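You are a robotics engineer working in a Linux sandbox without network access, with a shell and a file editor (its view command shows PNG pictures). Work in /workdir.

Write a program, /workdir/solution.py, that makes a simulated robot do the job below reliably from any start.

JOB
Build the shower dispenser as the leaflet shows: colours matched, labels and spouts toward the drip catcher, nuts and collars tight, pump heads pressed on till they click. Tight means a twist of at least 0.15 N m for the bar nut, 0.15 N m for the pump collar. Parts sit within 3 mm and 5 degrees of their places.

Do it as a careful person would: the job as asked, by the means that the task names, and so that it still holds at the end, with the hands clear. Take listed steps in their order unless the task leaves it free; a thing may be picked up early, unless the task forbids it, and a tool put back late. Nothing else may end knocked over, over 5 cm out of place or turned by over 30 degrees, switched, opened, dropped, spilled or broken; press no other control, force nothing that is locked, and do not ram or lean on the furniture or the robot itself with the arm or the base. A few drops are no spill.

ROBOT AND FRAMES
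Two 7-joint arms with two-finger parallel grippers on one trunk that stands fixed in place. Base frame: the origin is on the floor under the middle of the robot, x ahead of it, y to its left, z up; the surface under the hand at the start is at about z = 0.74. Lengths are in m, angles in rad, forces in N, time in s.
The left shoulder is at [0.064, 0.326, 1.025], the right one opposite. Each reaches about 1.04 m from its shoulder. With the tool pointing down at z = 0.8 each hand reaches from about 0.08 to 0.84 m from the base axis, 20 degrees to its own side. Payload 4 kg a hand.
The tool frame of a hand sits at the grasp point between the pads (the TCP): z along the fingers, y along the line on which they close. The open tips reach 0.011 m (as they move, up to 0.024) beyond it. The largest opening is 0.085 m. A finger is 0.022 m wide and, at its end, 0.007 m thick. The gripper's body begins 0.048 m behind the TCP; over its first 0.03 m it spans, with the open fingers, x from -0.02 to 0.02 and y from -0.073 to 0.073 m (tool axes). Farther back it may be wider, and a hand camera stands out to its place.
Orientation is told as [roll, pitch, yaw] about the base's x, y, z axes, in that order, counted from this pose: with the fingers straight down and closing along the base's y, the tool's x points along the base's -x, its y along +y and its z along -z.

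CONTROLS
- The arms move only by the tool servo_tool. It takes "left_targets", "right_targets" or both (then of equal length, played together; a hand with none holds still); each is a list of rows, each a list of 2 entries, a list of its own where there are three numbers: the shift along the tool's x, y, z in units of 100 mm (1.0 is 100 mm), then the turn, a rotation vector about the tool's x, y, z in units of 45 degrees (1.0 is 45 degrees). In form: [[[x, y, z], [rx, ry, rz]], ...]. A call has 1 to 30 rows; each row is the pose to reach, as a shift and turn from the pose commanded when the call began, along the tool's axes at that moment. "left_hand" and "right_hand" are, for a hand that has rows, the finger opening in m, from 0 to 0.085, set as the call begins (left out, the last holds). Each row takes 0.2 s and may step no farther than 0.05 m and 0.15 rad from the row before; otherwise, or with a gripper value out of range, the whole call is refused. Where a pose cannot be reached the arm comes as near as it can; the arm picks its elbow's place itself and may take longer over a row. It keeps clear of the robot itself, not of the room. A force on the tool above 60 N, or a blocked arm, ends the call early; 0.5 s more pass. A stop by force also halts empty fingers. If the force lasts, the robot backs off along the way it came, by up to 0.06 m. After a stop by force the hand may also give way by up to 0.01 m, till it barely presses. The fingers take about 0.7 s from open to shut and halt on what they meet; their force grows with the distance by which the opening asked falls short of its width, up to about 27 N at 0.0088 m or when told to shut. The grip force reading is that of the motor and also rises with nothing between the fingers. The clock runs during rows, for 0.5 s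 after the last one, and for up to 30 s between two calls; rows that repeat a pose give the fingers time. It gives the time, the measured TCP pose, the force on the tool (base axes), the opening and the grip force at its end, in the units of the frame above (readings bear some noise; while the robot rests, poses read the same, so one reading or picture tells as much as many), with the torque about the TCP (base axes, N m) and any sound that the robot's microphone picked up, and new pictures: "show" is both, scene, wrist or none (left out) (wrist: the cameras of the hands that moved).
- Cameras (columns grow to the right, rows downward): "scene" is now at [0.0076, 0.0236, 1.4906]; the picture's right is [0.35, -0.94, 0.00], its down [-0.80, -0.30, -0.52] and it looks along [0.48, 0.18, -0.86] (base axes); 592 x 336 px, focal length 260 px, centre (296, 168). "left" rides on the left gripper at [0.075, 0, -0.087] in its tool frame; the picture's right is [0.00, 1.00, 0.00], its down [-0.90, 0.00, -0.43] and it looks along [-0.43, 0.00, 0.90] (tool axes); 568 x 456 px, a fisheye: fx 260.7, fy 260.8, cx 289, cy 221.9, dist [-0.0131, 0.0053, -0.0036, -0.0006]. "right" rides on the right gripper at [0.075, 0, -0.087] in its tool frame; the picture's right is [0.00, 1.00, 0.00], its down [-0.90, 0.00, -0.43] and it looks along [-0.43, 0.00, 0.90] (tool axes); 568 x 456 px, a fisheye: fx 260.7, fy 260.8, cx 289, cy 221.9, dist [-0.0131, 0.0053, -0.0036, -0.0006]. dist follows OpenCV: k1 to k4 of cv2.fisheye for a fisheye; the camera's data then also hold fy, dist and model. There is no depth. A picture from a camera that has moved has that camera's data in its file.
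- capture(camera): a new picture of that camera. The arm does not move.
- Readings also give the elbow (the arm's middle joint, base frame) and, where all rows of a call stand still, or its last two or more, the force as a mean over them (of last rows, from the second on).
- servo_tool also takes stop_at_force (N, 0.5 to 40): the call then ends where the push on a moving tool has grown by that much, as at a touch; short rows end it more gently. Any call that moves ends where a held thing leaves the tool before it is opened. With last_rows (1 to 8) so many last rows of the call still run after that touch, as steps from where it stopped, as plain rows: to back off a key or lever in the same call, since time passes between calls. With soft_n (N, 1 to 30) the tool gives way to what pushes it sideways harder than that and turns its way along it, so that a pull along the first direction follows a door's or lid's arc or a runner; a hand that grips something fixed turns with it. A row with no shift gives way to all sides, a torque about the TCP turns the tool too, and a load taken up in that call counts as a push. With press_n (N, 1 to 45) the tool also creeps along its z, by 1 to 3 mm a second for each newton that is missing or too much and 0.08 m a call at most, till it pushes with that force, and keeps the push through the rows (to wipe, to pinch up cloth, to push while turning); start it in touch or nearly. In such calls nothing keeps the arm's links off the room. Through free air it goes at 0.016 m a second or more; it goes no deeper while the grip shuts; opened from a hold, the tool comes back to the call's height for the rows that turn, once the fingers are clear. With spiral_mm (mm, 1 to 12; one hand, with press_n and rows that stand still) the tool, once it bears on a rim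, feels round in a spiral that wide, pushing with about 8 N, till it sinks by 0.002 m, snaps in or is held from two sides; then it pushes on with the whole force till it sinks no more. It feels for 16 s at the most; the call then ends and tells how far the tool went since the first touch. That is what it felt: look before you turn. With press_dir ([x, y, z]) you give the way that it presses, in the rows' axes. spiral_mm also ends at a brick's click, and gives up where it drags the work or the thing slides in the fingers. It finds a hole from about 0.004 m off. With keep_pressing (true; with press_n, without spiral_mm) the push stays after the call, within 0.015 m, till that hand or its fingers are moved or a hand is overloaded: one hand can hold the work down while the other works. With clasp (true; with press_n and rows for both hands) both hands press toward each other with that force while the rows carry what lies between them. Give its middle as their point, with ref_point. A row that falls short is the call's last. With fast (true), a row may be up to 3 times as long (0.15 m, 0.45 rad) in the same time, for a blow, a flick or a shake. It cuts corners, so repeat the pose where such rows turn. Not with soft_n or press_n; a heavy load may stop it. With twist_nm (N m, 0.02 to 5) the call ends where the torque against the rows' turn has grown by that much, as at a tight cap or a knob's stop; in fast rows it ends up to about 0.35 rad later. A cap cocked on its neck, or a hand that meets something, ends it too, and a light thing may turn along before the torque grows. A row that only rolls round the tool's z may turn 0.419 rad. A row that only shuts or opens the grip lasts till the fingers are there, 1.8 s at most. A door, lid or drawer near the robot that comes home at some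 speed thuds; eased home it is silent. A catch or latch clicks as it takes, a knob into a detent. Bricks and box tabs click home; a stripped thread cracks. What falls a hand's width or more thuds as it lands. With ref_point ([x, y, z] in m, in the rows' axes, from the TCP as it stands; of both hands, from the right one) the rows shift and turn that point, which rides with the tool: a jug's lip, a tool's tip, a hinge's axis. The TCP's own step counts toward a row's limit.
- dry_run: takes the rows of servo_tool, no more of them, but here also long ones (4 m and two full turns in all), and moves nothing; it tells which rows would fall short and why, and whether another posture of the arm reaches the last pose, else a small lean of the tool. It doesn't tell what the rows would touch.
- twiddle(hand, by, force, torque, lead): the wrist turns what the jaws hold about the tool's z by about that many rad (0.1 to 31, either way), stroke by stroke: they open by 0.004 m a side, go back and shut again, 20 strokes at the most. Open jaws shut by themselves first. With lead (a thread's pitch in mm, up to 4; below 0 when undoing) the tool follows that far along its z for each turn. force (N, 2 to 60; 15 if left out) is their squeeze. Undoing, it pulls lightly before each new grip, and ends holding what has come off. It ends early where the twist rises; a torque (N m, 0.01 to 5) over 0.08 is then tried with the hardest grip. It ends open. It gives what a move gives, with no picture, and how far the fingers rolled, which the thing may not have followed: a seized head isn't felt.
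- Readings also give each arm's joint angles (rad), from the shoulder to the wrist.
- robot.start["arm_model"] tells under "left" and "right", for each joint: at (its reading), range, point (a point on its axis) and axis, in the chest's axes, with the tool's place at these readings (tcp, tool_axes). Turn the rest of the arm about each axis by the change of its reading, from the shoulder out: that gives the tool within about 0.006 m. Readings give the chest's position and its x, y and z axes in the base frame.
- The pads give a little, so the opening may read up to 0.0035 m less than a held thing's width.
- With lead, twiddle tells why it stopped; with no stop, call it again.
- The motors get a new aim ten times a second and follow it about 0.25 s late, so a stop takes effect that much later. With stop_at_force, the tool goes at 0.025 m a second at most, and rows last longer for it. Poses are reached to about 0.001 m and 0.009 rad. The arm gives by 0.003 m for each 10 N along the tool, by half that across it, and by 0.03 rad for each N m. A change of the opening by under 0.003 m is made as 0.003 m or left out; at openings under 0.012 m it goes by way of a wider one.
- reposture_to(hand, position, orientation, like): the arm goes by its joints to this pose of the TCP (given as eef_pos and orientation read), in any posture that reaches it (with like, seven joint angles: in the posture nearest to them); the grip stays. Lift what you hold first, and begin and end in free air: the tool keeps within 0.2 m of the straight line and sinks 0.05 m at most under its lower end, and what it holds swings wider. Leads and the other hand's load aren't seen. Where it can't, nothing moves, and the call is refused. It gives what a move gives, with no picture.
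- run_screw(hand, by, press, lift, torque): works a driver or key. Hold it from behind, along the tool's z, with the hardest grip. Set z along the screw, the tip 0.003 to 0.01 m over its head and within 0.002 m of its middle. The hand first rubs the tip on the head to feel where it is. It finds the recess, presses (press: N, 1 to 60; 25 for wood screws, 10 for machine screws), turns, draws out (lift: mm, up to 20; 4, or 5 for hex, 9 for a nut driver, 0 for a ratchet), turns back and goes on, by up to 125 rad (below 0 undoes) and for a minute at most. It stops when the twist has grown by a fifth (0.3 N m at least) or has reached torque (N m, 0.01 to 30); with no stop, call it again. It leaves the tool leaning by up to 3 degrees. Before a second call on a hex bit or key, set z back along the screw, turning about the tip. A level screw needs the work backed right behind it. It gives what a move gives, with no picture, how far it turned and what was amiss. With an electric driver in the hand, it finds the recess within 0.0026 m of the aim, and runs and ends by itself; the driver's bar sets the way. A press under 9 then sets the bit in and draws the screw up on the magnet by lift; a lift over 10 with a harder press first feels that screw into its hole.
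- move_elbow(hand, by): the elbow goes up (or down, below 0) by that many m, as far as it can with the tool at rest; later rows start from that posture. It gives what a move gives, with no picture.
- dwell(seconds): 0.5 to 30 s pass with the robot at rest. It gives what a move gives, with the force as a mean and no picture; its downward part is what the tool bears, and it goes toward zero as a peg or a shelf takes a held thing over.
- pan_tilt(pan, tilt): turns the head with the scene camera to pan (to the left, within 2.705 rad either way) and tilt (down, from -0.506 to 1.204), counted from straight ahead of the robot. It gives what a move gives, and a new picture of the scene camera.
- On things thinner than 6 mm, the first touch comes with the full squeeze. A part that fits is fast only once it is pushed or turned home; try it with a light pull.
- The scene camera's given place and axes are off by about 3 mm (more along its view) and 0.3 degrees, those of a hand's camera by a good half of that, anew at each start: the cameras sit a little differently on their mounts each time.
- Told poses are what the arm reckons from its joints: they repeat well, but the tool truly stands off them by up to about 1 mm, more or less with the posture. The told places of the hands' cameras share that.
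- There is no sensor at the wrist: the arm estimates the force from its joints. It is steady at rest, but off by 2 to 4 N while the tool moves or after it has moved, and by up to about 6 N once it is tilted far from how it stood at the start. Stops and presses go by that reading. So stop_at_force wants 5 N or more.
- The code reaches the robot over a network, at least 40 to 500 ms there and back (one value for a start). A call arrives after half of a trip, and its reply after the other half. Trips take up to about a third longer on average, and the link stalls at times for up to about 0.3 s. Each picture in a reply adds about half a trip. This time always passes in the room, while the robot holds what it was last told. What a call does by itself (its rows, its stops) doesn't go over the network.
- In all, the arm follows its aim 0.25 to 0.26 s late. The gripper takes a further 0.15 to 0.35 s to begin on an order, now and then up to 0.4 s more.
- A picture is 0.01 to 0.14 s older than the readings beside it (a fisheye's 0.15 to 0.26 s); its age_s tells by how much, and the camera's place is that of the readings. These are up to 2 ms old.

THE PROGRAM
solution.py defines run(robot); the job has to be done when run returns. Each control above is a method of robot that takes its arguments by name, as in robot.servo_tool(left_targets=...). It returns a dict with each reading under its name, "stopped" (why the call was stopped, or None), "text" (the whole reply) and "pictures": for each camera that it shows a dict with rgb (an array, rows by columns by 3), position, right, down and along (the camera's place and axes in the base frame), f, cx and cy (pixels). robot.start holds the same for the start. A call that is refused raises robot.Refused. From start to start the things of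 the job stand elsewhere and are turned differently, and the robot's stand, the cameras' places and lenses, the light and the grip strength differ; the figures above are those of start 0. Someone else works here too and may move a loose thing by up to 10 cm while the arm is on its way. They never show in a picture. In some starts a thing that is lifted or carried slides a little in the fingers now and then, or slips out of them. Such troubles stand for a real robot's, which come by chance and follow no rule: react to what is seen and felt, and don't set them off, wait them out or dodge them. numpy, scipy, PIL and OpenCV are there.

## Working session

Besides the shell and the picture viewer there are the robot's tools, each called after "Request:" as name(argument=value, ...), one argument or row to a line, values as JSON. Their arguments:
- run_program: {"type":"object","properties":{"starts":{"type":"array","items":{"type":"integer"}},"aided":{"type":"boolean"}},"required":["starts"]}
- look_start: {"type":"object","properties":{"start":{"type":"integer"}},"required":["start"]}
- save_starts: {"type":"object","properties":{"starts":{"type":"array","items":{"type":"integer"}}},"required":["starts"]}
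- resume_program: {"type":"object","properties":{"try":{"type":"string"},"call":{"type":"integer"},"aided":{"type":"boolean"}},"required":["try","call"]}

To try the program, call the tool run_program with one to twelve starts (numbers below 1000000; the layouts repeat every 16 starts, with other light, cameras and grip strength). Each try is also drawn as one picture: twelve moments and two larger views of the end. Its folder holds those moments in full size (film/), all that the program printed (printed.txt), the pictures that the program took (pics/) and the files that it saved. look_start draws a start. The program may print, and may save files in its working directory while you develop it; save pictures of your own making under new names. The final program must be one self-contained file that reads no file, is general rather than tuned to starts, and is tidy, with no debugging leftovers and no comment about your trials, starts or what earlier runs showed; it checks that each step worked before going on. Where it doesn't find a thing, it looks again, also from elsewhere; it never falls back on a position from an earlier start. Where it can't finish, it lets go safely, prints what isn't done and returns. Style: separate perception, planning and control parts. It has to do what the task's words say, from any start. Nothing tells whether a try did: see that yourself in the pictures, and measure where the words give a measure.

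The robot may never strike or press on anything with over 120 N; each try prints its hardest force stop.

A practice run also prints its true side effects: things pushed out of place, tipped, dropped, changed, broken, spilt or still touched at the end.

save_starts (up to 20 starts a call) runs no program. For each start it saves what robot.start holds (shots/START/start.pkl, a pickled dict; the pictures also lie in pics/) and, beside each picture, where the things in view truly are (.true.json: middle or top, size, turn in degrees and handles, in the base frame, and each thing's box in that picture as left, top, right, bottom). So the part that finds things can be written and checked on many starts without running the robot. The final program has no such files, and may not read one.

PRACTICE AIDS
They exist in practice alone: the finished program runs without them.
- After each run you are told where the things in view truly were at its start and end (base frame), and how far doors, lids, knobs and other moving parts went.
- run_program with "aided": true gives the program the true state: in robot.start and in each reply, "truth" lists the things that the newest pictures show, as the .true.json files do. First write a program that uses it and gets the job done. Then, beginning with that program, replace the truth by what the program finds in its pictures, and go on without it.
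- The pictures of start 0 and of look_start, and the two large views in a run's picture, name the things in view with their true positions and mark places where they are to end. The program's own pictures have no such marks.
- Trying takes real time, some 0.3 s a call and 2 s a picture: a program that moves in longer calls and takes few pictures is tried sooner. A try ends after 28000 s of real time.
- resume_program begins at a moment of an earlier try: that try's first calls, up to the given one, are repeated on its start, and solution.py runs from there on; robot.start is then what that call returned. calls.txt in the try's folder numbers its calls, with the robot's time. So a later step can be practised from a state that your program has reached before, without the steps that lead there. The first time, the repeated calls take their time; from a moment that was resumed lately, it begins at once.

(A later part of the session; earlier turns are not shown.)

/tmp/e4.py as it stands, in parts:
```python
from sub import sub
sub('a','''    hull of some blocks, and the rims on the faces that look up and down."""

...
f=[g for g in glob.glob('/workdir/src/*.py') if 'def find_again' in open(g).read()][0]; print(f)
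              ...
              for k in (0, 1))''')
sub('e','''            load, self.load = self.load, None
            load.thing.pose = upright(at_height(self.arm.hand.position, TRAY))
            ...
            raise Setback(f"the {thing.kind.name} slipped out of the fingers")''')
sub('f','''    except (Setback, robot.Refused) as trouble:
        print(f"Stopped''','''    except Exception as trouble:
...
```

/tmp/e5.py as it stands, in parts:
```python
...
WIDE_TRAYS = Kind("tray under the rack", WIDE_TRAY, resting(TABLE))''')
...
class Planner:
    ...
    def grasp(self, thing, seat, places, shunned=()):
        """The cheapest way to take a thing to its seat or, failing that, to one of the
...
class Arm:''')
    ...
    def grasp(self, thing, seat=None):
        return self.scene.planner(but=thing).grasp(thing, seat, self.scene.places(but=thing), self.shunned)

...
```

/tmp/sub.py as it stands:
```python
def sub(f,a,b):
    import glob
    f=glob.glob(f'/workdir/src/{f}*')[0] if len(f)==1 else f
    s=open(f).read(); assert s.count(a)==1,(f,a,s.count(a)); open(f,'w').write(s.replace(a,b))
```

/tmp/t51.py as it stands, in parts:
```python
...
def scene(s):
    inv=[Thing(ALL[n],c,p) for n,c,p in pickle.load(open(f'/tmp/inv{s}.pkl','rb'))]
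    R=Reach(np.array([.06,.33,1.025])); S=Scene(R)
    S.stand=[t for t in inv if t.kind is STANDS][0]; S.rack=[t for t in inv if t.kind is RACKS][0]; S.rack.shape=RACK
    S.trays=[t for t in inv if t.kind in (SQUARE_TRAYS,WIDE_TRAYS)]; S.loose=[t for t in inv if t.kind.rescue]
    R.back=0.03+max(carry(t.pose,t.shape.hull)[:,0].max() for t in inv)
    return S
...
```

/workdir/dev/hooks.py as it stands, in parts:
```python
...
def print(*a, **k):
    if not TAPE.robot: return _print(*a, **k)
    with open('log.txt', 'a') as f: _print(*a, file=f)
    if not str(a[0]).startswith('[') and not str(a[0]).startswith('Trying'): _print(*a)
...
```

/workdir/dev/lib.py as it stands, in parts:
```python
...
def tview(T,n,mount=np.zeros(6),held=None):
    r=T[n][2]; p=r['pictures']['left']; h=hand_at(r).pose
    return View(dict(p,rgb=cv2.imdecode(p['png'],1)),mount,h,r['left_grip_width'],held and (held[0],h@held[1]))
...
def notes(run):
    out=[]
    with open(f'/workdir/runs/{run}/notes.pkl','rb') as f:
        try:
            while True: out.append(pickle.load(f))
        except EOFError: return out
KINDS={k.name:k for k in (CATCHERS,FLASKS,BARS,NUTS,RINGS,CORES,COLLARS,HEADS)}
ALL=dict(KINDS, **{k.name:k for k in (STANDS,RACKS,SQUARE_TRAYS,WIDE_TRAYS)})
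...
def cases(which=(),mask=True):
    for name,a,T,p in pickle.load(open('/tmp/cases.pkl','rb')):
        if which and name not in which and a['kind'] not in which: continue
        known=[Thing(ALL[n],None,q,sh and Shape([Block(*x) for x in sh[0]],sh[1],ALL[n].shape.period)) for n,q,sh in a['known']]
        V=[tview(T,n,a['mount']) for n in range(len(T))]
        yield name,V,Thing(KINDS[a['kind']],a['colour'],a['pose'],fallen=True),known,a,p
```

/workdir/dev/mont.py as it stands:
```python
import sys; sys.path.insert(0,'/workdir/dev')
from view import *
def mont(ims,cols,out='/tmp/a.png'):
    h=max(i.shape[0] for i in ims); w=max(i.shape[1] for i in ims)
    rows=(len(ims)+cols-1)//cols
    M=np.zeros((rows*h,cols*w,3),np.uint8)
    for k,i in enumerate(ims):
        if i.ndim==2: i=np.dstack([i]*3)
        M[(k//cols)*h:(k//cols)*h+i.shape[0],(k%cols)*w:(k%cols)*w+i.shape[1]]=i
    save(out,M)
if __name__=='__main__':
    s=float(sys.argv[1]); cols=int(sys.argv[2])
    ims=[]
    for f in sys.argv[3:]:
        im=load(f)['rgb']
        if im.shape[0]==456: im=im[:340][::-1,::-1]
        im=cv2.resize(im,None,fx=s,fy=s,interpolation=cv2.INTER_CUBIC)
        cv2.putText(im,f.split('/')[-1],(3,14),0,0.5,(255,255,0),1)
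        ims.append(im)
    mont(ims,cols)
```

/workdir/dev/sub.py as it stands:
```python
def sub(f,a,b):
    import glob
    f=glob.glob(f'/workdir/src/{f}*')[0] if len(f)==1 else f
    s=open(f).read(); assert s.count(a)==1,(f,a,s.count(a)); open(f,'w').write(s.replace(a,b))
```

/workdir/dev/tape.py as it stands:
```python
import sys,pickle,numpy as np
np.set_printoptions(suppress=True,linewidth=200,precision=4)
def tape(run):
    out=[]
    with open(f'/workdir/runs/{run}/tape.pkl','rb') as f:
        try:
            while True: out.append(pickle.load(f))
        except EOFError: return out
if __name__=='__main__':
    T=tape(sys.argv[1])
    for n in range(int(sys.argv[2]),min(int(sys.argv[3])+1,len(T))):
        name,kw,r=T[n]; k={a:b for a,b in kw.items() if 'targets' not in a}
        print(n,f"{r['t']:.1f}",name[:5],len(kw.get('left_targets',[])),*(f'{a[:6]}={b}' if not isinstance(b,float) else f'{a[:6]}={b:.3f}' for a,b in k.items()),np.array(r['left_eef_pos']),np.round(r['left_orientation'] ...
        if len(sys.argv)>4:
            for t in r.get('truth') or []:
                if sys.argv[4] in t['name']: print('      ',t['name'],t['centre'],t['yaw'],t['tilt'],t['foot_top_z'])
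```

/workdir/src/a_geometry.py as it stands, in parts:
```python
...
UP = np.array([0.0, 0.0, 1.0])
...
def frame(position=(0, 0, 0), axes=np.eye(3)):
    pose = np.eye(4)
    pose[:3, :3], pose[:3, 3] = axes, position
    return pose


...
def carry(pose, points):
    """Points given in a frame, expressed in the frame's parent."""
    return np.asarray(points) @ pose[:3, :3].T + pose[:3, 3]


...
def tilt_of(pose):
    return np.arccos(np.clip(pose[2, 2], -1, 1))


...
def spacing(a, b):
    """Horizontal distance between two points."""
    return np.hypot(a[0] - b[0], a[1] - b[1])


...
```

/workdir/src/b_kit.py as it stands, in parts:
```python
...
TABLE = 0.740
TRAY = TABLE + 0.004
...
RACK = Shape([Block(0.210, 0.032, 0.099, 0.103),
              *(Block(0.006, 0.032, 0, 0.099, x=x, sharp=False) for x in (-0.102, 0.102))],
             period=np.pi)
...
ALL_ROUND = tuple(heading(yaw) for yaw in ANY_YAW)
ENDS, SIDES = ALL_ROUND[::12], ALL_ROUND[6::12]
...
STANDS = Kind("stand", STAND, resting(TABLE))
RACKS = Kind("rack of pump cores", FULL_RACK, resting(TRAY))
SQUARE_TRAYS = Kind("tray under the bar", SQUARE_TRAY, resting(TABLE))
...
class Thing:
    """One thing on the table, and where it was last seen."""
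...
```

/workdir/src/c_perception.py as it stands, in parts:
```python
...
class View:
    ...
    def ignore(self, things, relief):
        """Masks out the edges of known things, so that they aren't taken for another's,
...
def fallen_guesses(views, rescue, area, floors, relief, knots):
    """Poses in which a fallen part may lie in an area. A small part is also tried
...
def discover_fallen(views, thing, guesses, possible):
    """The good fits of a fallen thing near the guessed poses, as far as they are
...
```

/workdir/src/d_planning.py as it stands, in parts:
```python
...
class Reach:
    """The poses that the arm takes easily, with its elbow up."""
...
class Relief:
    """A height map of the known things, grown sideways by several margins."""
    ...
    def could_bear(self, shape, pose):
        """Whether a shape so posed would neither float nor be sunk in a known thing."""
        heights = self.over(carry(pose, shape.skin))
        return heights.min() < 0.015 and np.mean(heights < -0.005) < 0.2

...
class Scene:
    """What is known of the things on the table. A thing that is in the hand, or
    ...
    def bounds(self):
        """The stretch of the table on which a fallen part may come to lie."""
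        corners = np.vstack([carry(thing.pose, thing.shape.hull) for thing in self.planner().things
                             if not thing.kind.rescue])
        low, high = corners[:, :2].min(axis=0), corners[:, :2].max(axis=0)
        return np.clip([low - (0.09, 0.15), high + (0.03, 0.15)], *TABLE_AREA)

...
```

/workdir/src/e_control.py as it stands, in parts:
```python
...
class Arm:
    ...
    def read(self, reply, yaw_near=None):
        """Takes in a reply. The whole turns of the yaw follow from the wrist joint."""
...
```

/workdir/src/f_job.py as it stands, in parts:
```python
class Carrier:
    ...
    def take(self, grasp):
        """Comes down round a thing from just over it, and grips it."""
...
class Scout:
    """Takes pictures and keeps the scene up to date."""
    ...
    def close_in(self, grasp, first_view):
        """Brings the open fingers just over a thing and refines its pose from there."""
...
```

```bash
cd /workdir && python3 - <<'E'
s=open('/tmp/e4.py').read()
s="from sub import sub\n"+s[s.index("sub('e','''            load, self.load = self.load, None"):].replace("sub('e',","sub('f',",1)
s+='''
sub('f',"""            self.scout.close_in(grasp, view)
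        self.carrier.take(grasp)""","""            self.scout.close_in(grasp, view)
        self.shunned.append(grasp.pose)     # twice, if it is the fingers that fail
        self.carrier.take(grasp)""")
'''
open('/tmp/e5.py','w').write(s)
E
dev/py /tmp/e5.py; cat > /tmp/b1.py <<'E'
from lib import *
def scout(t,known,V):
    R=Reach(np.array([.06,.33,1.025])); S=Scene(R)
    S.stand=[k for k in known if k.kind is STANDS][0]; S.rack=[k for k in known if k.kind is RACKS][0]
    S.trays=[k for k in known if k.kind in (SQUARE_TRAYS,WIDE_TRAYS)]; S.loose=[k for k in known if k.kind.rescue]+[t]
    R.back=0.03+max(carry(k.pose,k.shape.hull)[:,0].max() for k in known if not k.kind.rescue)
    sc=Scout.__new__(Scout); sc.scene,sc.reach=S,R; return sc
def search(V,t,known,a):
    sc=scout(t,known,V); area=np.array([a['low'][:2],a['high'][:2]])
    if len(V)>4: return sc.search(t,V,np.clip(area,*sc.scene.bounds()),a['floors'],2+len(V)//3)
    return sc.search(t,V,area,a['floors'],2,[frame((x, y, 0)) @ t.pose for x, y in product((0, -0.006, 0.006), repeat=2)])
if __name__=='__main__':
  cv2.setNumThreads(1)
  for k,(name,V,t,known,a,p) in enumerate(cases(sys.argv[2:])):
    if sys.argv[1]!='a' and k%2!=int(sys.argv[1]): continue
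    t0=time.time(); F=search(V,t,known,a); sol=t.kind.rescue.solid
    print(name,len(V),t.kind.name[-4:],p,[f'{"*" if p and spacing(carry(f.pose,sol.middle),p)<.012 else ""}{np.degrees(tilt_of(f.pose)):.0f} {f.score:.2f}' for f in F[:4]],f'{time.time()-t0:.0f}s',flush=True)
E
export OMP_NUM_THREADS=1 OPENBLAS_NUM_THREADS=1; (dev/py /tmp/b1.py 0 > /tmp/o0 2>&1 & dev/py /tmp/b1.py 1 > /tmp/o1 2>&1; wait); cat /tmp/o0 /tmp/o1 | sort -k3,3 | tee /tmp/r1; cat /tmp/t50.py
```

```text
48:341 9 core None ['87 0.49', '89 0.46', '62 0.44', '9 0.39'] 16s
48:348 4 core None ['74 0.41', '76 0.39'] 6s
48:401 9 core (0.546, -0.049) [] 14s
48:405 4 core (0.546, -0.049) [] 8s
56:358 9 core (0.432, 0.122) ['*83 0.64', '72 0.44', '71 0.42', '115 0.44'] 15s
56:373 4 core None [] 2s
56:514 9 core (0.355, 0.068) ['*85 0.69', '84 0.67', '127 0.44', '123 0.40'] 17s
56:527 4 core (0.355, 0.068) ['*83 0.69', '87 0.54'] 9s
57:385 9 core (0.375, 0.339) ['*103 0.60', '17 0.47', '83 0.52', '115 0.43'] 16s
57:551 9 core (0.515, 0.14) ['*85 0.63', '105 0.65', '80 0.50', '77 0.52'] 18s
63:357 9 core (0.612, 0.069) ['*84 0.62', '88 0.46', '77 0.42', '96 0.42'] 15s
63:372 4 core None [] 2s
63:498 9 core (0.612, 0.069) ['*85 0.64', '97 0.49', '83 0.49', '97 0.47'] 14s
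48:1148 9 head None ['86 0.59', '87 0.53', '105 0.45', '12 0.38'] 28s
48:1163 4 head None [] 8s
48:870 9 head (0.348, 0.106) ['*173 0.64', '170 0.54', '58 0.48', '76 0.47'] 24s
48:885 4 head (0.348, 0.106) ['*172 0.71', '173 0.57', '171 0.49', '86 0.39'] 11s
48:915 4 head (0.51, 0.6) ['*89 0.55', '98 0.46', '96 0.39'] 13s
48:938 4 head (0.51, 0.6) ['*37 0.51', '86 0.36'] 13s
48:971 9 head (0.51, 0.6) ['90 0.54', '113 0.51', '68 0.47', '103 0.48'] 28s
56:802 9 head (0.45, 0.315) ['*176 0.65', '94 0.44', '85 0.43', '40 0.42'] 28s
48:462 9 llar None ['88 0.54', '81 0.42', '80 0.42', '71 0.38'] 18s
48:715 39 llar (0.243, -0.146) ['*93 0.57', '103 0.41', '91 0.40'] 63s
48:730 4 llar (0.243, -0.146) ['*90 0.64'] 6s
48:788 4 llar (0.459, 0.604) ['*90 0.63'] 12s
57:683 9 llar (0.419, 0.249) ['*12 0.74', '88 0.42', '94 0.41', '88 0.40'] 18s
57:687 4 llar None [] 7s
63:613 9 llar (0.493, 0.126) ['122 0.43', '52 0.42', '*148 0.43', '123 0.37'] 24s
63:635 9 llar (0.493, 0.126) ['150 0.50', '42 0.48', '80 0.45', '64 0.39'] 22s
63:639 4 llar None [] 5s
63:695 4 llar (0.556, 0.576) ['*90 0.64'] 10s
63:806 4 llar (0.52, 0.47) ['*90 0.54'] 10s
63:865 4 llar (0.518, 0.47) ['*90 0.54'] 10s
63:923 4 llar (0.52, 0.468) ['*90 0.58'] 11s
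48:139 9 nut (0.336, 0.054) ['*6 0.89', '116 0.51'] 13s
56:140 9 nut (0.41, 0.087) ['*91 0.62'] 17s
56:153 4 nut (0.41, 0.087) ['*4 0.39'] 10s
56:166 9 nut (0.41, 0.087) ['*91 0.53', '77 0.46', '92 0.39', '101 0.37'] 17s
56:170 4 nut None [] 7s
57:182 9 nut (0.395, 0.055) ['*172 0.68', '86 0.36', '109 0.35'] 15s
57:197 4 nut (0.395, 0.055) ['*2 0.76'] 9s
56:241 9 ring (0.373, 0.158) ['*6 0.79', '6 0.37'] 16s
from lib import *
NAME={'pump head':'head','pump core':'core','collar':'collar','nut':'nut','ring':'ring','drip catcher':'catcher','bar':'locking','flask':'flask'}
ALL=dict(KINDS, **{k.name:k for k in (STANDS,RACKS)})
for run in sys.argv[1].split(','):
  T=tape(run); N=notes(run); mount=N[0][2]['mount']
  inv=[Thing(ALL[n],c,p) for n,c,p in N[0][2]['things']]
  for t in inv:
    if t.kind is RACKS: t.shape=RACK
  R=Reach(np.array([.06,.33,1.025]))
  for tag,n,k in N:
    if tag!='drop' or (len(sys.argv)>2 and NAME[k['kind']] not in sys.argv[2]): continue
    kind=KINDS[k['kind']]; views=[tview(T,c,mount) for c in k['calls']]; t0=time.time(); c=k['centre']
    known=[t for t in inv if t.kind in (STANDS,RACKS) or (t.kind is not kind and ['pump head','pump core','collar','nut','ring','drip catcher','bar','flask'].index(t.kind.name)>['pump head','pump core','collar','nut','ring','drip catcher','bar','flask'].index(kind.name))]
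    for v in views: v.ignore(known)
    thing=Thing(kind,k['colour'])
    size=kind.rescue.solid.radius
    f=discover_fallen(views,thing,c[:2]-.12-size,c[:2]+.12+size,[TRAY+.003,TABLE+.117] if size<.04 else [TRAY+.003]); t1=time.time()
    print(run[-2:],n,kind.name,f'{t1-t0:.1f}s',[(t['centre'],t['tilt']) for t in T[n][2]['truth'] if NAME[k['kind']] in t['name'] and spacing(t['centre'],c)<.2])
    if not f: print('     none'); continue
    thing.pose=f.pose; lv=standing(views,thing,f); thing.fallen=lv is None
    if lv is not None: thing.pose=lv
    S=Scene(R); S.stand=[t for t in inv if t.kind is STANDS][0]
    step=[s for s in leaflet(COLOURS) if s.kind is kind][0]
    P=Planner(R,known); g=P.grasp(thing,S.start(step),[np.array([.45,.85,TABLE]),np.array([.38,.85,TABLE])])
    print('     ',thing.middle.round(3),f'tilt {np.degrees(tilt_of(f.pose)):.0f} score {f.score:.2f} seen {f.seen:.2f} fallen',thing.fallen,f'cost {g.cost:.1f} {time.time()-t1:.1f}s', g.load and R.hand(g.pose)[1:])
```

```bash
cd /workdir && cat > /tmp/e6.py <<'E'
from sub import sub
sub('b','''    two_faced: bool = False                     # whether it is the same upside down
''','''    two_faced: bool = False                     # whether it is the same upside down
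    perches: tuple = (0.117,)                   # the heights on the stand at which it may lie
''')
sub('b','''    (*SIDES, UP, -UP), (UP, *ENDS, -UP))''','''    (*SIDES, UP, -UP), (UP, *ENDS, -UP), perches=())''')
sub('b','''(0, 0, 0.045)), landings=(UP, *ALL_ROUND))''','''(0, 0, 0.045)),
    landings=(UP, *ALL_ROUND), perches=(0.025,))''')
sub('b','''    SIDES, (UP,), two_faced=True)''','''    SIDES, (UP,), two_faced=True, perches=(0.115, 0.138))''')
sub('f','''        """Searches an area for a part that may lie any way up; a small one may also lie
        on the bar. Returns whether it was found."""''','''        """Searches an area for a part that may lie any way up. Returns whether it was found."""''')
sub('f','''        floors = [TRAY + 0.003, TABLE + 0.117] if rescue.small else [TRAY + 0.003]
''','''        floors = [TRAY + 0.003, *(TABLE + perch for perch in rescue.perches)]
''')
E
dev/py /tmp/e6.py; cat > /tmp/t50.py <<'E'
from lib import *
cv2.setNumThreads(1)
NAME={'pump head':'head','pump core':'core','collar':'collar','nut':'nut','ring':'ring','drip catcher':'catcher','bar':'locking','flask':'flask'}
O=list(NAME)
for run in sys.argv[1].split(','):
  T=tape(run); N=notes(run); mount=N[0][2]['mount']
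  inv=[Thing(ALL[n],c,p) for n,c,p in N[0][2]['things']]
  for t in inv:
    if t.kind is RACKS: t.shape=RACK
  for tag,n,k in N:
    if tag!='drop' or (len(sys.argv)>2 and NAME[k['kind']] not in sys.argv[2]): continue
    kind=KINDS[k['kind']]; views=[tview(T,c,mount) for c in k['calls']]; t0=time.time(); c=k['centre']
    known=[t for t in inv if t.kind in (STANDS,RACKS) or (t.kind is not kind and O.index(t.kind.name)>O.index(kind.name))]
    relief=Relief(known)
    for v in views: v.ignore(known,relief)
    thing=Thing(kind,k['colour']); R=kind.rescue; size=R.solid.radius
    F=discover_fallen(views,thing,fallen_guesses(views,R,(c[:2]-.12-size,c[:2]+.12+size),[TRAY+.003,*(TABLE+p for p in R.perches)],relief,5),lambda p:relief.could_bear(kind.shape,p)); t1=time.time()
    print(run[-2:],n,kind.name,f'{t1-t0:.1f}s',[(t['centre'],t['tilt']) for t in T[n][2]['truth'] if NAME[k['kind']] in t['name'] and spacing(t['centre'],c)<.2])
    print('      ',[f'{carry(f.pose,R.solid.middle).round(3)} {np.degrees(tilt_of(f.pose)):.0f} {f.score:.2f}' for f in F[:2]],flush=True)
E
export OMP_NUM_THREADS=1 OPENBLAS_NUM_THREADS=1; (dev/py /tmp/t50.py 025_start48 flask,locking,catcher > /tmp/o0 2>&1 & dev/py /tmp/t50.py 025_start52 flask,locking,catcher > /tmp/o1 2>&1; wait); cat /tmp/o0 /tmp/o1 | cut -c1-220
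```

```text
48 203 drip catcher 27.0s [([0.417, 0.439, 0.767], 168)]
       ['[0.417 0.438 0.762] 174 0.86', '[0.41  0.407 0.766] 174 0.66']
48 217 bar 50.8s [([0.356, 0.491, 0.759], 5)]
       ['[0.356 0.491 0.758] 175 0.92', '[0.35  0.419 0.763] 175 0.66']
48 231 flask 30.0s [([0.541, 0.478, 0.774], 86)]
       ['[0.541 0.477 0.775] 85 0.83', '[0.509 0.482 0.772] 95 0.61']
48 247 flask 30.1s [([0.543, 0.478, 0.774], 85), ([0.372, 0.494, 0.789], 91), ([0.506, 0.569, 0.808], 0)]
       ['[0.371 0.497 0.78 ] 86 0.48']
48 263 flask 29.8s [([0.543, 0.478, 0.774], 85), ([0.372, 0.494, 0.789], 91), ([0.455, 0.418, 0.814], 8)]
       ['[0.456 0.418 0.815] 9 0.78']
52 211 drip catcher 26.6s [([0.414, 0.421, 0.758], 3)]
       ['[0.413 0.421 0.758] 177 0.85', '[0.424 0.458 0.756] 176 0.61']
52 225 bar 50.2s [([0.395, 0.485, 0.766], 173)]
       ['[0.394 0.486 0.764] 6 0.85', '[0.322 0.49  0.757] 7 0.63']
52 239 flask 29.8s [([0.458, 0.438, 0.793], 69)]
       ['[0.457 0.438 0.793] 68 0.80', '[0.468 0.396 0.819] 178 0.41']
52 253 flask 28.1s [([0.458, 0.439, 0.792], 70), ([0.611, 0.423, 0.765], 90), ([0.503, 0.533, 0.808], 0)]
       ['[0.61  0.424 0.764] 90 0.71', '[0.61  0.456 0.764] 90 0.51']
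52 271 flask 30.2s [([0.473, 0.442, 0.787], 72), ([0.613, 0.422, 0.765], 90), ([0.564, 0.517, 0.788], 71)]
       ['[0.562 0.518 0.787] 72 0.76', '[0.543 0.543 0.777] 107 0.57']
```

```bash
cd /workdir && rm dev/extra.py && dev/build && cp -r src old/src6
```

```text
(no output)
```

Request:
run_program(
  starts=[100,101,102,103,104,105,106,107,108,109,110,111],
  aided=true,
)

```text
start 100: the program ran to its end; ended at 1642 s after 438 calls; force stops 0; side effects: none; picture: runs/029_start100/film.png
truly, at the start (base frame, m): dispenser stand middle [0.461, 0.214, 0.804], turned -91.0 degrees; drip catcher middle [0.415, 0.52, 0.753], turned -90.0 degrees; locking bar middle [0.34, 0.52, 0.76], turned -90.0 degrees; shampoo flask middle [0.505, 0.435, 0.808], turned -90.0 degrees; marker ring middle [0.328, -0.062, 0.748], turned -87.0 degrees; pump core middle [0.544, -0.011, 0.812], turned -87.0 degrees; conditioner flask middle [0.505, 0.605, 0.808], turned -90.0 degrees; marker ring middle [0.331, -0.127, 0.748], turned -87.0 degrees; pump core middle [0.548, -0.081, 0.812], turned -87.0 degrees; shower gel flask middle [0.505, 0.52, 0.808], turned -90.0 degrees; marker ring middle [0.325, 0.003, 0.748], turned -87.0 degrees; pump core middle [0.551, -0.151, 0.812], turned -87.0 degrees; bar nut middle [0.335, -0.19, 0.75], turned -87.0 degrees; bar nut middle [0.4, -0.187, 0.75], turned -87.0 degrees; pump collar middle [0.39, 0.006, 0.753], turned -87.0 degrees; pump head middle [0.459, -0.024, 0.755], turned -87.0 degrees
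truly, at the end (base frame, m): dispenser stand middle [0.462, 0.214, 0.804], turned -91.0 degrees; drip catcher middle [0.425, 0.215, 0.761], turned 89.0 degrees; locking bar middle [0.488, 0.215, 0.853], turned 90.0 degrees; shampoo flask middle [0.489, 0.286, 0.816], turned -90.0 degrees; marker ring middle [0.489, 0.286, 0.861], turned -90.0 degrees; pump core middle [0.49, 0.214, 0.844], turned -59.0 degrees; conditioner flask middle [0.489, 0.214, 0.816], turned -90.0 degrees; marker ring middle [0.489, 0.214, 0.861], turned -43.0 degrees; pump core middle [0.49, 0.286, 0.844], turned -44.0 degrees; shower gel flask middle [0.488, 0.142, 0.816], turned -91.0 degrees; marker ring middle [0.488, 0.142, 0.861], turned -102.0 degrees; pump core middle [0.488, 0.142, 0.844], turned -78.0 degrees; bar nut middle [0.487, 0.092, 0.863], turned -77.0 degrees; bar nut middle [0.49, 0.336, 0.863], turned -91.0 degrees; pump collar middle [0.489, 0.286, 0.876], turned -59.0 degrees; pump head middle [0.47, 0.286, 0.909], turned -90.0 degrees

start 101: the program ran to its end; ended at 1792 s after 484 calls; force stops 0; side effects: none; picture: runs/029_start101/film.png
truly, at the start (base frame, m): dispenser stand middle [0.463, 0.141, 0.804], turned -153.0 degrees; drip catcher middle [0.468, 0.455, 0.753], turned -90.0 degrees; locking bar middle [0.393, 0.455, 0.76], turned -90.0 degrees; shampoo flask middle [0.559, 0.371, 0.808], turned -90.0 degrees; marker ring middle [0.377, -0.12, 0.748], turned -90.0 degrees; pump core middle [0.595, -0.08, 0.812], turned -90.0 degrees; conditioner flask middle [0.558, 0.541, 0.808], turned -90.0 degrees; marker ring middle [0.377, -0.185, 0.748], turned -90.0 degrees; pump core middle [0.595, -0.15, 0.812], turned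 -90.0 degrees; shower gel flask middle [0.558, 0.456, 0.808], turned -90.0 degrees; marker ring middle [0.377, -0.055, 0.748], turned -90.0 degrees; pump core middle [0.595, -0.22, 0.812], turned -90.0 degrees; bar nut middle [0.377, -0.248, 0.75], turned -90.0 degrees; bar nut middle [0.442, -0.248, 0.75], turned -90.0 degrees; pump collar middle [0.442, -0.055, 0.753], turned -90.0 degrees; pump head middle [0.51, -0.088, 0.755], turned -90.0 degrees
truly, at the end (base frame, m): dispenser stand middle [0.463, 0.141, 0.804], turned -153.0 degrees; drip catcher middle [0.447, 0.173, 0.761], turned -154.0 degrees; locking bar middle [0.476, 0.117, 0.853], turned -154.0 degrees; shampoo flask middle [0.54, 0.149, 0.816], turned -152.0 degrees; marker ring middle [0.54, 0.149, 0.861], turned -50.0 degrees; pump core middle [0.54, 0.149, 0.844], turned -78.0 degrees; conditioner flask middle [0.475, 0.117, 0.816], turned -152.0 degrees; marker ring middle [0.475, 0.117, 0.861], turned -94.0 degrees; pump core middle [0.475, 0.116, 0.844], turned -77.0 degrees; shower gel flask middle [0.411, 0.085, 0.816], turned -153.0 degrees; marker ring middle [0.411, 0.085, 0.861], turned -52.0 degrees; pump core middle [0.411, 0.085, 0.844], turned -77.0 degrees; bar nut middle [0.584, 0.171, 0.863], turned -24.0 degrees; bar nut middle [0.366, 0.062, 0.863], turned -52.0 degrees; pump collar middle [0.54, 0.149, 0.876], turned -99.0 degrees; pump head middle [0.531, 0.167, 0.909], turned -154.0 degrees

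start 102: the program ran to its end; ended at 2535 s after 623 calls; force stops 0; side effects: none; picture: runs/029_start102/film.png
truly, at the start (base frame, m): dispenser stand middle [0.484, 0.226, 0.804], turned 11.0 degrees; drip catcher middle [0.467, 0.542, 0.753], turned -86.0 degrees; locking bar middle [0.393, 0.537, 0.76], turned -86.0 degrees; shampoo flask middle [0.563, 0.464, 0.808], turned -86.0 degrees; marker ring middle [0.376, -0.073, 0.748], turned -87.0 degrees; pump core middle [0.591, -0.02, 0.812], turned -87.0 degrees; conditioner flask middle [0.551, 0.634, 0.808], turned -86.0 degrees; marker ring middle [0.38, -0.137, 0.748], turned -87.0 degrees; pump core middle [0.595, -0.09, 0.812], turned -87.0 degrees; shower gel flask middle [0.557, 0.549, 0.808], turned -86.0 degrees; marker ring middle [0.372, -0.008, 0.748], turned -87.0 degrees; pump core middle [0.599, -0.16, 0.812], turned -87.0 degrees; bar nut middle [0.383, -0.2, 0.75], turned -87.0 degrees; bar nut middle [0.448, -0.197, 0.75], turned -87.0 degrees; pump collar middle [0.437, -0.004, 0.753], turned -87.0 degrees; pump head middle [0.506, -0.033, 0.755], turned -87.0 degrees
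truly, at the end (base frame, m): dispenser stand middle [0.485, 0.225, 0.804], turned 10.0 degrees; drip catcher middle [0.492, 0.19, 0.761], turned -170.0 degrees; locking bar middle [0.48, 0.251, 0.853], turned -170.0 degrees; shampoo flask middle [0.409, 0.238, 0.816], turned 10.0 degrees; marker ring middle [0.409, 0.238, 0.861], turned -50.0 degrees; pump core middle [0.409, 0.239, 0.844], turned -79.0 degrees; conditioner flask middle [0.48, 0.251, 0.816], turned 11.0 degrees; marker ring middle [0.48, 0.251, 0.861], turned -62.0 degrees; pump core middle [0.481, 0.252, 0.844], turned -49.0 degrees; shower gel flask middle [0.551, 0.264, 0.816], turned 11.0 degrees; marker ring middle [0.55, 0.265, 0.861], turned -49.0 degrees; pump core middle [0.551, 0.265, 0.844], turned -48.0 degrees; bar nut middle [0.6, 0.273, 0.863], turned -51.0 degrees; bar nut middle [0.36, 0.23, 0.863], turned -68.0 degrees; pump collar middle [0.409, 0.238, 0.876], turned -66.0 degrees; pump head middle [0.484, 0.232, 0.909], turned 10.0 degrees
Stopped: there was no room to grasp the pump head. Not done: pump head.

start 103: the program ran to its end; ended at 1792 s after 448 calls; force stops 0; side effects: none; picture: runs/029_start103/film.png
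truly, at the start (base frame, m): dispenser stand middle [0.436, 0.308, 0.804], turned -92.0 degrees; drip catcher middle [0.425, 0.651, 0.753], turned -89.0 degrees; locking bar middle [0.35, 0.649, 0.76], turned -89.0 degrees; shampoo flask middle [0.516, 0.568, 0.808], turned -89.0 degrees; marker ring middle [0.327, 0.03, 0.748], turned -90.0 degrees; pump core middle [0.545, 0.07, 0.812], turned -90.0 degrees; conditioner flask middle [0.513, 0.738, 0.808], turned -89.0 degrees; marker ring middle [0.327, -0.035, 0.748], turned -90.0 degrees; pump core middle [0.545, 0.0, 0.812], turned -90.0 degrees; shower gel flask middle [0.515, 0.653, 0.808], turned -89.0 degrees; marker ring middle [0.327, 0.095, 0.748], turned -90.0 degrees; pump core middle [0.545, -0.07, 0.812], turned -90.0 degrees; bar nut middle [0.327, -0.098, 0.75], turned -90.0 degrees; bar nut middle [0.392, -0.098, 0.75], turned -90.0 degrees; pump collar middle [0.392, 0.095, 0.753], turned -90.0 degrees; pump head middle [0.46, 0.062, 0.755], turned -90.0 degrees
truly, at the end (base frame, m): dispenser stand middle [0.436, 0.308, 0.804], turned -92.0 degrees; drip catcher middle [0.4, 0.309, 0.761], turned 88.0 degrees; locking bar middle [0.464, 0.307, 0.853], turned 88.0 degrees; shampoo flask middle [0.466, 0.379, 0.816], turned -91.0 degrees; marker ring middle [0.466, 0.379, 0.861], turned 12.0 degrees; pump core middle [0.466, 0.379, 0.844], turned -46.0 degrees; conditioner flask middle [0.463, 0.307, 0.816], turned -91.0 degrees; marker ring middle [0.463, 0.307, 0.861], turned -62.0 degrees; pump core middle [0.464, 0.307, 0.844], turned -62.0 degrees; shower gel flask middle [0.46, 0.234, 0.816], turned -92.0 degrees; marker ring middle [0.46, 0.235, 0.861], turned -94.0 degrees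; pump core middle [0.46, 0.234, 0.844], turned -62.0 degrees; bar nut middle [0.468, 0.429, 0.863], turned 22.0 degrees; bar nut middle [0.458, 0.185, 0.863], turned -111.0 degrees; pump collar middle [0.466, 0.379, 0.876], turned -76.0 degrees; pump head middle [0.444, 0.308, 0.909], turned -92.0 degrees

start 104: the program ran to its end; ended at 1706 s after 457 calls; force stops 0; side effects: none; picture: runs/029_start104/film.png
truly, at the start (base frame, m): dispenser stand middle [0.394, 0.202, 0.804], turned -169.0 degrees; drip catcher middle [0.367, 0.47, 0.753], turned -89.0 degrees; locking bar middle [0.292, 0.469, 0.76], turned -89.0 degrees; shampoo flask middle [0.459, 0.386, 0.808], turned -89.0 degrees; marker ring middle [0.281, -0.112, 0.748], turned -91.0 degrees; pump core middle [0.5, -0.076, 0.812], turned -91.0 degrees; conditioner flask middle [0.456, 0.556, 0.808], turned -89.0 degrees; marker ring middle [0.28, -0.177, 0.748], turned -91.0 degrees; pump core middle [0.498, -0.146, 0.812], turned -91.0 degrees; shower gel flask middle [0.457, 0.471, 0.808], turned -89.0 degrees; marker ring middle [0.282, -0.047, 0.748], turned -91.0 degrees; pump core middle [0.497, -0.216, 0.812], turned -91.0 degrees; bar nut middle [0.279, -0.24, 0.75], turned -91.0 degrees; bar nut middle [0.344, -0.241, 0.75], turned -91.0 degrees; pump collar middle [0.347, -0.048, 0.753], turned -91.0 degrees; pump head middle [0.414, -0.082, 0.755], turned -91.0 degrees
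truly, at the end (base frame, m): dispenser stand middle [0.394, 0.202, 0.804], turned -169.0 degrees; drip catcher middle [0.386, 0.237, 0.761], turned -169.0 degrees; locking bar middle [0.4, 0.175, 0.853], turned -169.0 degrees; shampoo flask middle [0.47, 0.188, 0.816], turned -169.0 degrees; marker ring middle [0.47, 0.188, 0.861], turned -49.0 degrees; pump core middle [0.47, 0.189, 0.844], turned -64.0 degrees; conditioner flask middle [0.399, 0.175, 0.816], turned -169.0 degrees; marker ring middle [0.399, 0.175, 0.861], turned -99.0 degrees; pump core middle [0.399, 0.175, 0.844], turned -63.0 degrees; shower gel flask middle [0.329, 0.161, 0.816], turned -168.0 degrees; marker ring middle [0.328, 0.162, 0.861], turned -50.0 degrees; pump core middle [0.329, 0.16, 0.844], turned -18.0 degrees; bar nut middle [0.519, 0.198, 0.863], turned -40.0 degrees; bar nut middle [0.279, 0.152, 0.863], turned -40.0 degrees; pump collar middle [0.399, 0.175, 0.876], turned -71.0 degrees; pump head middle [0.466, 0.208, 0.909], turned -169.0 degrees

start 105: the program ran to its end; ended at 1703 s after 540 calls; force stops 0; side effects: none; picture: runs/029_start105/film.png
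truly, at the start (base frame, m): dispenser stand middle [0.448, 0.266, 0.804], turned -128.0 degrees; drip catcher middle [0.415, 0.57, 0.753], turned -90.0 degrees; locking bar middle [0.34, 0.57, 0.76], turned -90.0 degrees; shampoo flask middle [0.505, 0.485, 0.808], turned -90.0 degrees; marker ring middle [0.327, -0.02, 0.748], turned -90.0 degrees; pump core middle [0.545, 0.02, 0.812], turned -90.0 degrees; conditioner flask middle [0.505, 0.655, 0.808], turned -90.0 degrees; marker ring middle [0.327, -0.085, 0.748], turned -90.0 degrees; pump core middle [0.545, -0.05, 0.812], turned -90.0 degrees; shower gel flask middle [0.505, 0.57, 0.808], turned -90.0 degrees; marker ring middle [0.327, 0.045, 0.748], turned -90.0 degrees; pump core middle [0.545, -0.12, 0.812], turned -90.0 degrees; bar nut middle [0.327, -0.148, 0.75], turned -90.0 degrees; bar nut middle [0.392, -0.148, 0.75], turned -90.0 degrees; pump collar middle [0.392, 0.045, 0.753], turned -90.0 degrees; pump head middle [0.46, 0.012, 0.755], turned -90.0 degrees
truly, at the end (base frame, m): dispenser stand middle [0.448, 0.266, 0.804], turned -128.0 degrees; drip catcher middle [0.42, 0.289, 0.761], turned -128.0 degrees; locking bar middle [0.47, 0.25, 0.853], turned -128.0 degrees; shampoo flask middle [0.514, 0.307, 0.816], turned -128.0 degrees; marker ring middle [0.327, -0.02, 0.748], turned -90.0 degrees; pump core middle [0.545, 0.02, 0.812], turned -90.0 degrees; conditioner flask middle [0.469, 0.25, 0.816], turned -128.0 degrees; marker ring middle [0.327, -0.085, 0.748], turned -90.0 degrees; pump core middle [0.545, -0.05, 0.812], turned -90.0 degrees; shower gel flask middle [0.425, 0.193, 0.816], turned -128.0 degrees; marker ring middle [0.327, 0.045, 0.748], turned -90.0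 degrees; pump core middle [0.545, -0.12, 0.812], turned -90.0 degrees; bar nut middle [0.46, 0.608, 0.75], turned -123.0 degrees; bar nut middle [0.544, 0.345, 0.863], turned -13.0 degrees; pump collar middle [0.392, 0.045, 0.753], turned -90.0 degrees; pump head middle [0.46, 0.012, 0.755], turned -90.0 degrees
Stopped: the nut was set down for a better grip. Not done: nut, orange ring, green ring, blue ring, pump core, pump core, pump core, collar, collar, collar, pump head, pump head, pump head.

start 106: the program ran to its end; ended at 1676 s after 465 calls; force stops 0; side effects: none; picture: runs/029_start106/film.png
truly, at the start (base frame, m): dispenser stand middle [0.451, 0.217, 0.804], turned -20.0 degrees; drip catcher middle [0.415, 0.52, 0.753], turned -90.0 degrees; locking bar middle [0.34, 0.52, 0.76], turned -90.0 degrees; shampoo flask middle [0.505, 0.435, 0.808], turned -90.0 degrees; marker ring middle [0.327, -0.07, 0.748], turned -90.0 degrees; pump core middle [0.545, -0.03, 0.812], turned -90.0 degrees; conditioner flask middle [0.505, 0.605, 0.808], turned -90.0 degrees; marker ring middle [0.327, -0.135, 0.748], turned -90.0 degrees; pump core middle [0.545, -0.1, 0.812], turned -90.0 degrees; shower gel flask middle [0.505, 0.52, 0.808], turned -90.0 degrees; marker ring middle [0.327, -0.005, 0.748], turned -90.0 degrees; pump core middle [0.545, -0.17, 0.812], turned -90.0 degrees; bar nut middle [0.327, -0.198, 0.75], turned -90.0 degrees; bar nut middle [0.392, -0.198, 0.75], turned -90.0 degrees; pump collar middle [0.392, -0.005, 0.753], turned -90.0 degrees; pump head middle [0.46, -0.038, 0.755], turned -90.0 degrees
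truly, at the end (base frame, m): dispenser stand middle [0.451, 0.217, 0.804], turned -20.0 degrees; drip catcher middle [0.438, 0.184, 0.761], turned 160.0 degrees; locking bar middle [0.461, 0.242, 0.853], turned 160.0 degrees; shampoo flask middle [0.393, 0.266, 0.816], turned -20.0 degrees; marker ring middle [0.393, 0.266, 0.861], turned -68.0 degrees; pump core middle [0.393, 0.267, 0.844], turned -65.0 degrees; conditioner flask middle [0.46, 0.242, 0.816], turned -20.0 degrees; marker ring middle [0.46, 0.241, 0.861], turned -70.0 degrees; pump core middle [0.461, 0.242, 0.844], turned -49.0 degrees; shower gel flask middle [0.528, 0.218, 0.816], turned -19.0 degrees; marker ring middle [0.528, 0.218, 0.861], turned -60.0 degrees; pump core middle [0.528, 0.217, 0.844], turned -64.0 degrees; bar nut middle [0.575, 0.201, 0.863], turned -166.0 degrees; bar nut middle [0.345, 0.284, 0.863], turned -54.0 degrees; pump collar middle [0.393, 0.266, 0.876], turned -118.0 degrees; pump head middle [0.386, 0.248, 0.909], turned -20.0 degrees

start 107: the program ran to its end; ended at 1639 s after 439 calls; force stops 0; side effects: none; picture: runs/029_start107/film.png
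truly, at the start (base frame, m): dispenser stand middle [0.547, 0.277, 0.804], turned 12.0 degrees; drip catcher middle [0.517, 0.584, 0.753], turned -83.0 degrees; locking bar middle [0.442, 0.557, 0.76], turned -87.0 degrees; shampoo flask middle [0.611, 0.48, 0.808], turned -87.0 degrees; marker ring middle [0.427, -0.02, 0.748], turned -90.0 degrees; pump core middle [0.645, 0.02, 0.812], turned -90.0 degrees; conditioner flask middle [0.603, 0.65, 0.808], turned -87.0 degrees; marker ring middle [0.427, -0.085, 0.748], turned -90.0 degrees; pump core middle [0.645, -0.05, 0.812], turned -90.0 degrees; shower gel flask middle [0.607, 0.565, 0.808], turned -87.0 degrees; marker ring middle [0.427, 0.045, 0.748], turned -90.0 degrees; pump core middle [0.645, -0.12, 0.812], turned -90.0 degrees; bar nut middle [0.427, -0.148, 0.75], turned -90.0 degrees; bar nut middle [0.492, -0.148, 0.75], turned -90.0 degrees; pump collar middle [0.492, 0.045, 0.753], turned -90.0 degrees; pump head middle [0.56, 0.012, 0.755], turned -90.0 degrees
truly, at the end (base frame, m): dispenser stand middle [0.547, 0.277, 0.804], turned 12.0 degrees; drip catcher middle [0.555, 0.242, 0.761], turned -167.0 degrees; locking bar middle [0.542, 0.304, 0.853], turned -168.0 degrees; shampoo flask middle [0.472, 0.288, 0.816], turned 13.0 degrees; marker ring middle [0.471, 0.288, 0.861], turned -49.0 degrees; pump core middle [0.471, 0.287, 0.844], turned -61.0 degrees; conditioner flask middle [0.542, 0.303, 0.816], turned 14.0 degrees; marker ring middle [0.541, 0.304, 0.861], turned -48.0 degrees; pump core middle [0.542, 0.303, 0.844], turned -60.0 degrees; shower gel flask middle [0.612, 0.319, 0.816], turned 13.0 degrees; marker ring middle [0.612, 0.319, 0.861], turned -19.0 degrees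; pump core middle [0.612, 0.318, 0.844], turned -63.0 degrees; bar nut middle [0.66, 0.33, 0.863], turned 11.0 degrees; bar nut middle [0.422, 0.277, 0.863], turned -113.0 degrees; pump collar middle [0.472, 0.288, 0.876], turned -82.0 degrees; pump head middle [0.476, 0.268, 0.909], turned 12.0 degrees

start 108: the program ran to its end; ended at 7797 s after 2265 calls; force stops 0; side effects: pd head0 on the floor; picture: runs/029_start108/film.png
truly, at the start (base frame, m): dispenser stand middle [0.5, 0.219, 0.804], turned 83.0 degrees; drip catcher middle [0.419, 0.548, 0.753], turned -90.0 degrees; locking bar middle [0.344, 0.548, 0.76], turned -90.0 degrees; shampoo flask middle [0.509, 0.463, 0.808], turned -90.0 degrees; marker ring middle [0.335, -0.054, 0.748], turned -93.0 degrees; pump core middle [0.555, -0.024, 0.812], turned -93.0 degrees; conditioner flask middle [0.509, 0.633, 0.808], turned -90.0 degrees; marker ring middle [0.332, -0.119, 0.748], turned -93.0 degrees; pump core middle [0.551, -0.094, 0.812], turned -93.0 degrees; shower gel flask middle [0.509, 0.548, 0.808], turned -90.0 degrees; marker ring middle [0.338, 0.011, 0.748], turned -93.0 degrees; pump core middle [0.548, -0.164, 0.812], turned -93.0 degrees; bar nut middle [0.329, -0.182, 0.75], turned -93.0 degrees; bar nut middle [0.394, -0.185, 0.75], turned -93.0 degrees; pump collar middle [0.403, 0.008, 0.753], turned -93.0 degrees; pump head middle [0.469, -0.028, 0.755], turned -93.0 degrees
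truly, at the end (base frame, m): dispenser stand middle [0.5, 0.219, 0.804], turned 83.0 degrees; drip catcher middle [0.536, 0.214, 0.761], turned 83.0 degrees; locking bar middle [0.474, 0.221, 0.853], turned 83.0 degrees; shampoo flask middle [0.465, 0.15, 0.816], turned 83.0 degrees; marker ring middle [0.465, 0.15, 0.861], turned -115.0 degrees; pump core middle [0.464, 0.15, 0.844], turned -83.0 degrees; conditioner flask middle [0.473, 0.222, 0.816], turned 84.0 degrees; marker ring middle [0.473, 0.221, 0.861], turned -66.0 degrees; pump core middle [0.472, 0.222, 0.844], turned -64.0 degrees; shower gel flask middle [0.482, 0.293, 0.816], turned 84.0 degrees; marker ring middle [0.482, 0.294, 0.861], turned 21.0 degrees; pump core middle [0.482, 0.294, 0.844], turned -51.0 degrees; bar nut middle [0.488, 0.343, 0.863], turned 29.0 degrees; bar nut middle [0.458, 0.101, 0.863], turned -88.0 degrees; pump collar middle [0.465, 0.15, 0.876], turned -89.0 degrees; pump collar middle [0.473, 0.222, 0.876], turned -119.0 degrees
Stopped: there was no room to grasp the pump head. Not done: pump head.

start 109: the program ran to its end; ended at 1968 s after 557 calls; force stops 0; side effects: none; picture: runs/029_start109/film.png
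truly, at the start (base frame, m): dispenser stand middle [0.453, 0.206, 0.804], turned 87.0 degrees; drip catcher middle [0.415, 0.52, 0.753], turned -90.0 degrees; locking bar middle [0.34, 0.52, 0.76], turned -90.0 degrees; shampoo flask middle [0.505, 0.435, 0.808], turned -90.0 degrees; marker ring middle [0.327, -0.07, 0.748], turned -90.0 degrees; pump core middle [0.545, -0.03, 0.812], turned -90.0 degrees; conditioner flask middle [0.505, 0.605, 0.808], turned -90.0 degrees; marker ring middle [0.327, -0.135, 0.748], turned -90.0 degrees; pump core middle [0.545, -0.1, 0.812], turned -90.0 degrees; shower gel flask middle [0.505, 0.52, 0.808], turned -90.0 degrees; marker ring middle [0.327, -0.005, 0.748], turned -90.0 degrees; pump core middle [0.545, -0.17, 0.812], turned -90.0 degrees; bar nut middle [0.327, -0.198, 0.75], turned -90.0 degrees; bar nut middle [0.392, -0.198, 0.75], turned -90.0 degrees; pump collar middle [0.392, -0.005, 0.753], turned -90.0 degrees; pump head middle [0.46, -0.038, 0.755], turned -90.0 degrees
truly, at the end (base frame, m): dispenser stand middle [0.453, 0.206, 0.804], turned 87.0 degrees; drip catcher middle [0.489, 0.205, 0.761], turned 87.0 degrees; locking bar middle [0.426, 0.206, 0.853], turned 87.0 degrees; shampoo flask middle [0.423, 0.135, 0.816], turned 89.0 degrees; marker ring middle [0.423, 0.135, 0.861], turned -109.0 degrees; pump core middle [0.423, 0.135, 0.844], turned -91.0 degrees; conditioner flask middle [0.426, 0.207, 0.816], turned 88.0 degrees; marker ring middle [0.426, 0.207, 0.861], turned -79.0 degrees; pump core middle [0.427, 0.207, 0.844], turned -63.0 degrees; shower gel flask middle [0.43, 0.279, 0.816], turned 89.0 degrees; marker ring middle [0.429, 0.279, 0.861], turned -94.0 degrees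; pump core middle [0.43, 0.279, 0.844], turned -46.0 degrees; bar nut middle [0.42, 0.085, 0.863], turned -83.0 degrees; bar nut middle [0.432, 0.329, 0.863], turned 23.0 degrees; pump collar middle [0.423, 0.135, 0.876], turned -59.0 degrees; pump head middle [0.449, 0.278, 0.909], turned 87.0 degrees

start 110: the program ran to its end; ended at 1728 s after 459 calls; force stops 0; side effects: none; picture: runs/029_start110/film.png
truly, at the start (base frame, m): dispenser stand middle [0.349, 0.26, 0.804], turned -48.0 degrees; drip catcher middle [0.372, 0.569, 0.753], turned -88.0 degrees; locking bar middle [0.297, 0.566, 0.76], turned -88.0 degrees; shampoo flask middle [0.466, 0.488, 0.808], turned -88.0 degrees; marker ring middle [0.282, -0.013, 0.748], turned -92.0 degrees; pump core middle [0.502, 0.02, 0.812], turned -92.0 degrees; conditioner flask middle [0.459, 0.658, 0.808], turned -88.0 degrees; marker ring middle [0.28, -0.078, 0.748], turned -92.0 degrees; pump core middle [0.499, -0.05, 0.812], turned -92.0 degrees; shower gel flask middle [0.462, 0.573, 0.808], turned -88.0 degrees; marker ring middle [0.285, 0.052, 0.748], turned -92.0 degrees; pump core middle [0.497, -0.12, 0.812], turned -92.0 degrees; bar nut middle [0.278, -0.141, 0.75], turned -92.0 degrees; bar nut middle [0.343, -0.143, 0.75], turned -92.0 degrees; pump collar middle [0.35, 0.05, 0.753], turned -92.0 degrees; pump head middle [0.416, 0.015, 0.755], turned -92.0 degrees
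truly, at the end (base frame, m): dispenser stand middle [0.349, 0.26, 0.804], turned -48.0 degrees; drip catcher middle [0.323, 0.235, 0.761], turned 133.0 degrees; locking bar middle [0.37, 0.278, 0.853], turned 132.0 degrees; shampoo flask middle [0.321, 0.331, 0.816], turned -47.0 degrees; marker ring middle [0.321, 0.331, 0.861], turned -74.0 degrees; pump core middle [0.322, 0.332, 0.844], turned -63.0 degrees; conditioner flask middle [0.37, 0.278, 0.816], turned -47.0 degrees; marker ring middle [0.369, 0.278, 0.861], turned -48.0 degrees; pump core middle [0.419, 0.225, 0.844], turned -62.0 degrees; shower gel flask middle [0.418, 0.225, 0.816], turned -47.0 degrees; marker ring middle [0.418, 0.225, 0.861], turned -67.0 degrees; pump core middle [0.37, 0.278, 0.844], turned -46.0 degrees; bar nut middle [0.287, 0.368, 0.863], turned -68.0 degrees; bar nut middle [0.451, 0.188, 0.863], turned -37.0 degrees; pump collar middle [0.321, 0.331, 0.876], turned -23.0 degrees; pump head middle [0.307, 0.319, 0.909], turned -47.0 degrees

start 111: the program ran to its end; ended at 2162 s after 580 calls; force stops 0; side effects: none; picture: runs/029_start111/film.png
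truly, at the start (base frame, m): dispenser stand middle [0.516, 0.221, 0.804], turned -165.0 degrees; drip catcher middle [0.515, 0.541, 0.753], turned -87.0 degrees; locking bar middle [0.44, 0.537, 0.76], turned -87.0 degrees; shampoo flask middle [0.609, 0.46, 0.808], turned -87.0 degrees; marker ring middle [0.431, -0.058, 0.748], turned -94.0 degrees; pump core middle [0.651, -0.033, 0.812], turned -94.0 degrees; conditioner flask middle [0.601, 0.63, 0.808], turned -87.0 degrees; marker ring middle [0.426, -0.122, 0.748], turned -94.0 degrees; pump core middle [0.646, -0.103, 0.812], turned -94.0 degrees; shower gel flask middle [0.605, 0.545, 0.808], turned -87.0 degrees; marker ring middle [0.436, 0.007, 0.748], turned -94.0 degrees; pump core middle [0.641, -0.173, 0.812], turned -94.0 degrees; bar nut middle [0.422, -0.185, 0.75], turned -94.0 degrees; bar nut middle [0.487, -0.19, 0.75], turned -94.0 degrees; pump collar middle [0.5, 0.003, 0.753], turned -94.0 degrees; pump head middle [0.566, -0.035, 0.755], turned -94.0 degrees
truly, at the end (base frame, m): dispenser stand middle [0.517, 0.22, 0.804], turned -165.0 degrees; drip catcher middle [0.508, 0.255, 0.761], turned -165.0 degrees; locking bar middle [0.524, 0.194, 0.853], turned -165.0 degrees; shampoo flask middle [0.593, 0.213, 0.816], turned -165.0 degrees; marker ring middle [0.593, 0.213, 0.861], turned -67.0 degrees; pump core middle [0.523, 0.194, 0.844], turned -76.0 degrees; conditioner flask middle [0.524, 0.194, 0.816], turned -164.0 degrees; marker ring middle [0.524, 0.195, 0.861], turned -76.0 degrees; pump core middle [0.593, 0.212, 0.844], turned -76.0 degrees; shower gel flask middle [0.454, 0.176, 0.816], turned -164.0 degrees; marker ring middle [0.454, 0.177, 0.861], turned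 -46.0 degrees; pump core middle [0.454, 0.175, 0.844], turned -74.0 degrees; bar nut middle [0.641, 0.225, 0.863], turned -38.0 degrees; bar nut middle [0.405, 0.164, 0.863], turned -52.0 degrees; pump collar middle [0.593, 0.213, 0.876], turned -87.0 degrees; pump head middle [0.588, 0.231, 0.909], turned -166.0 degrees
```

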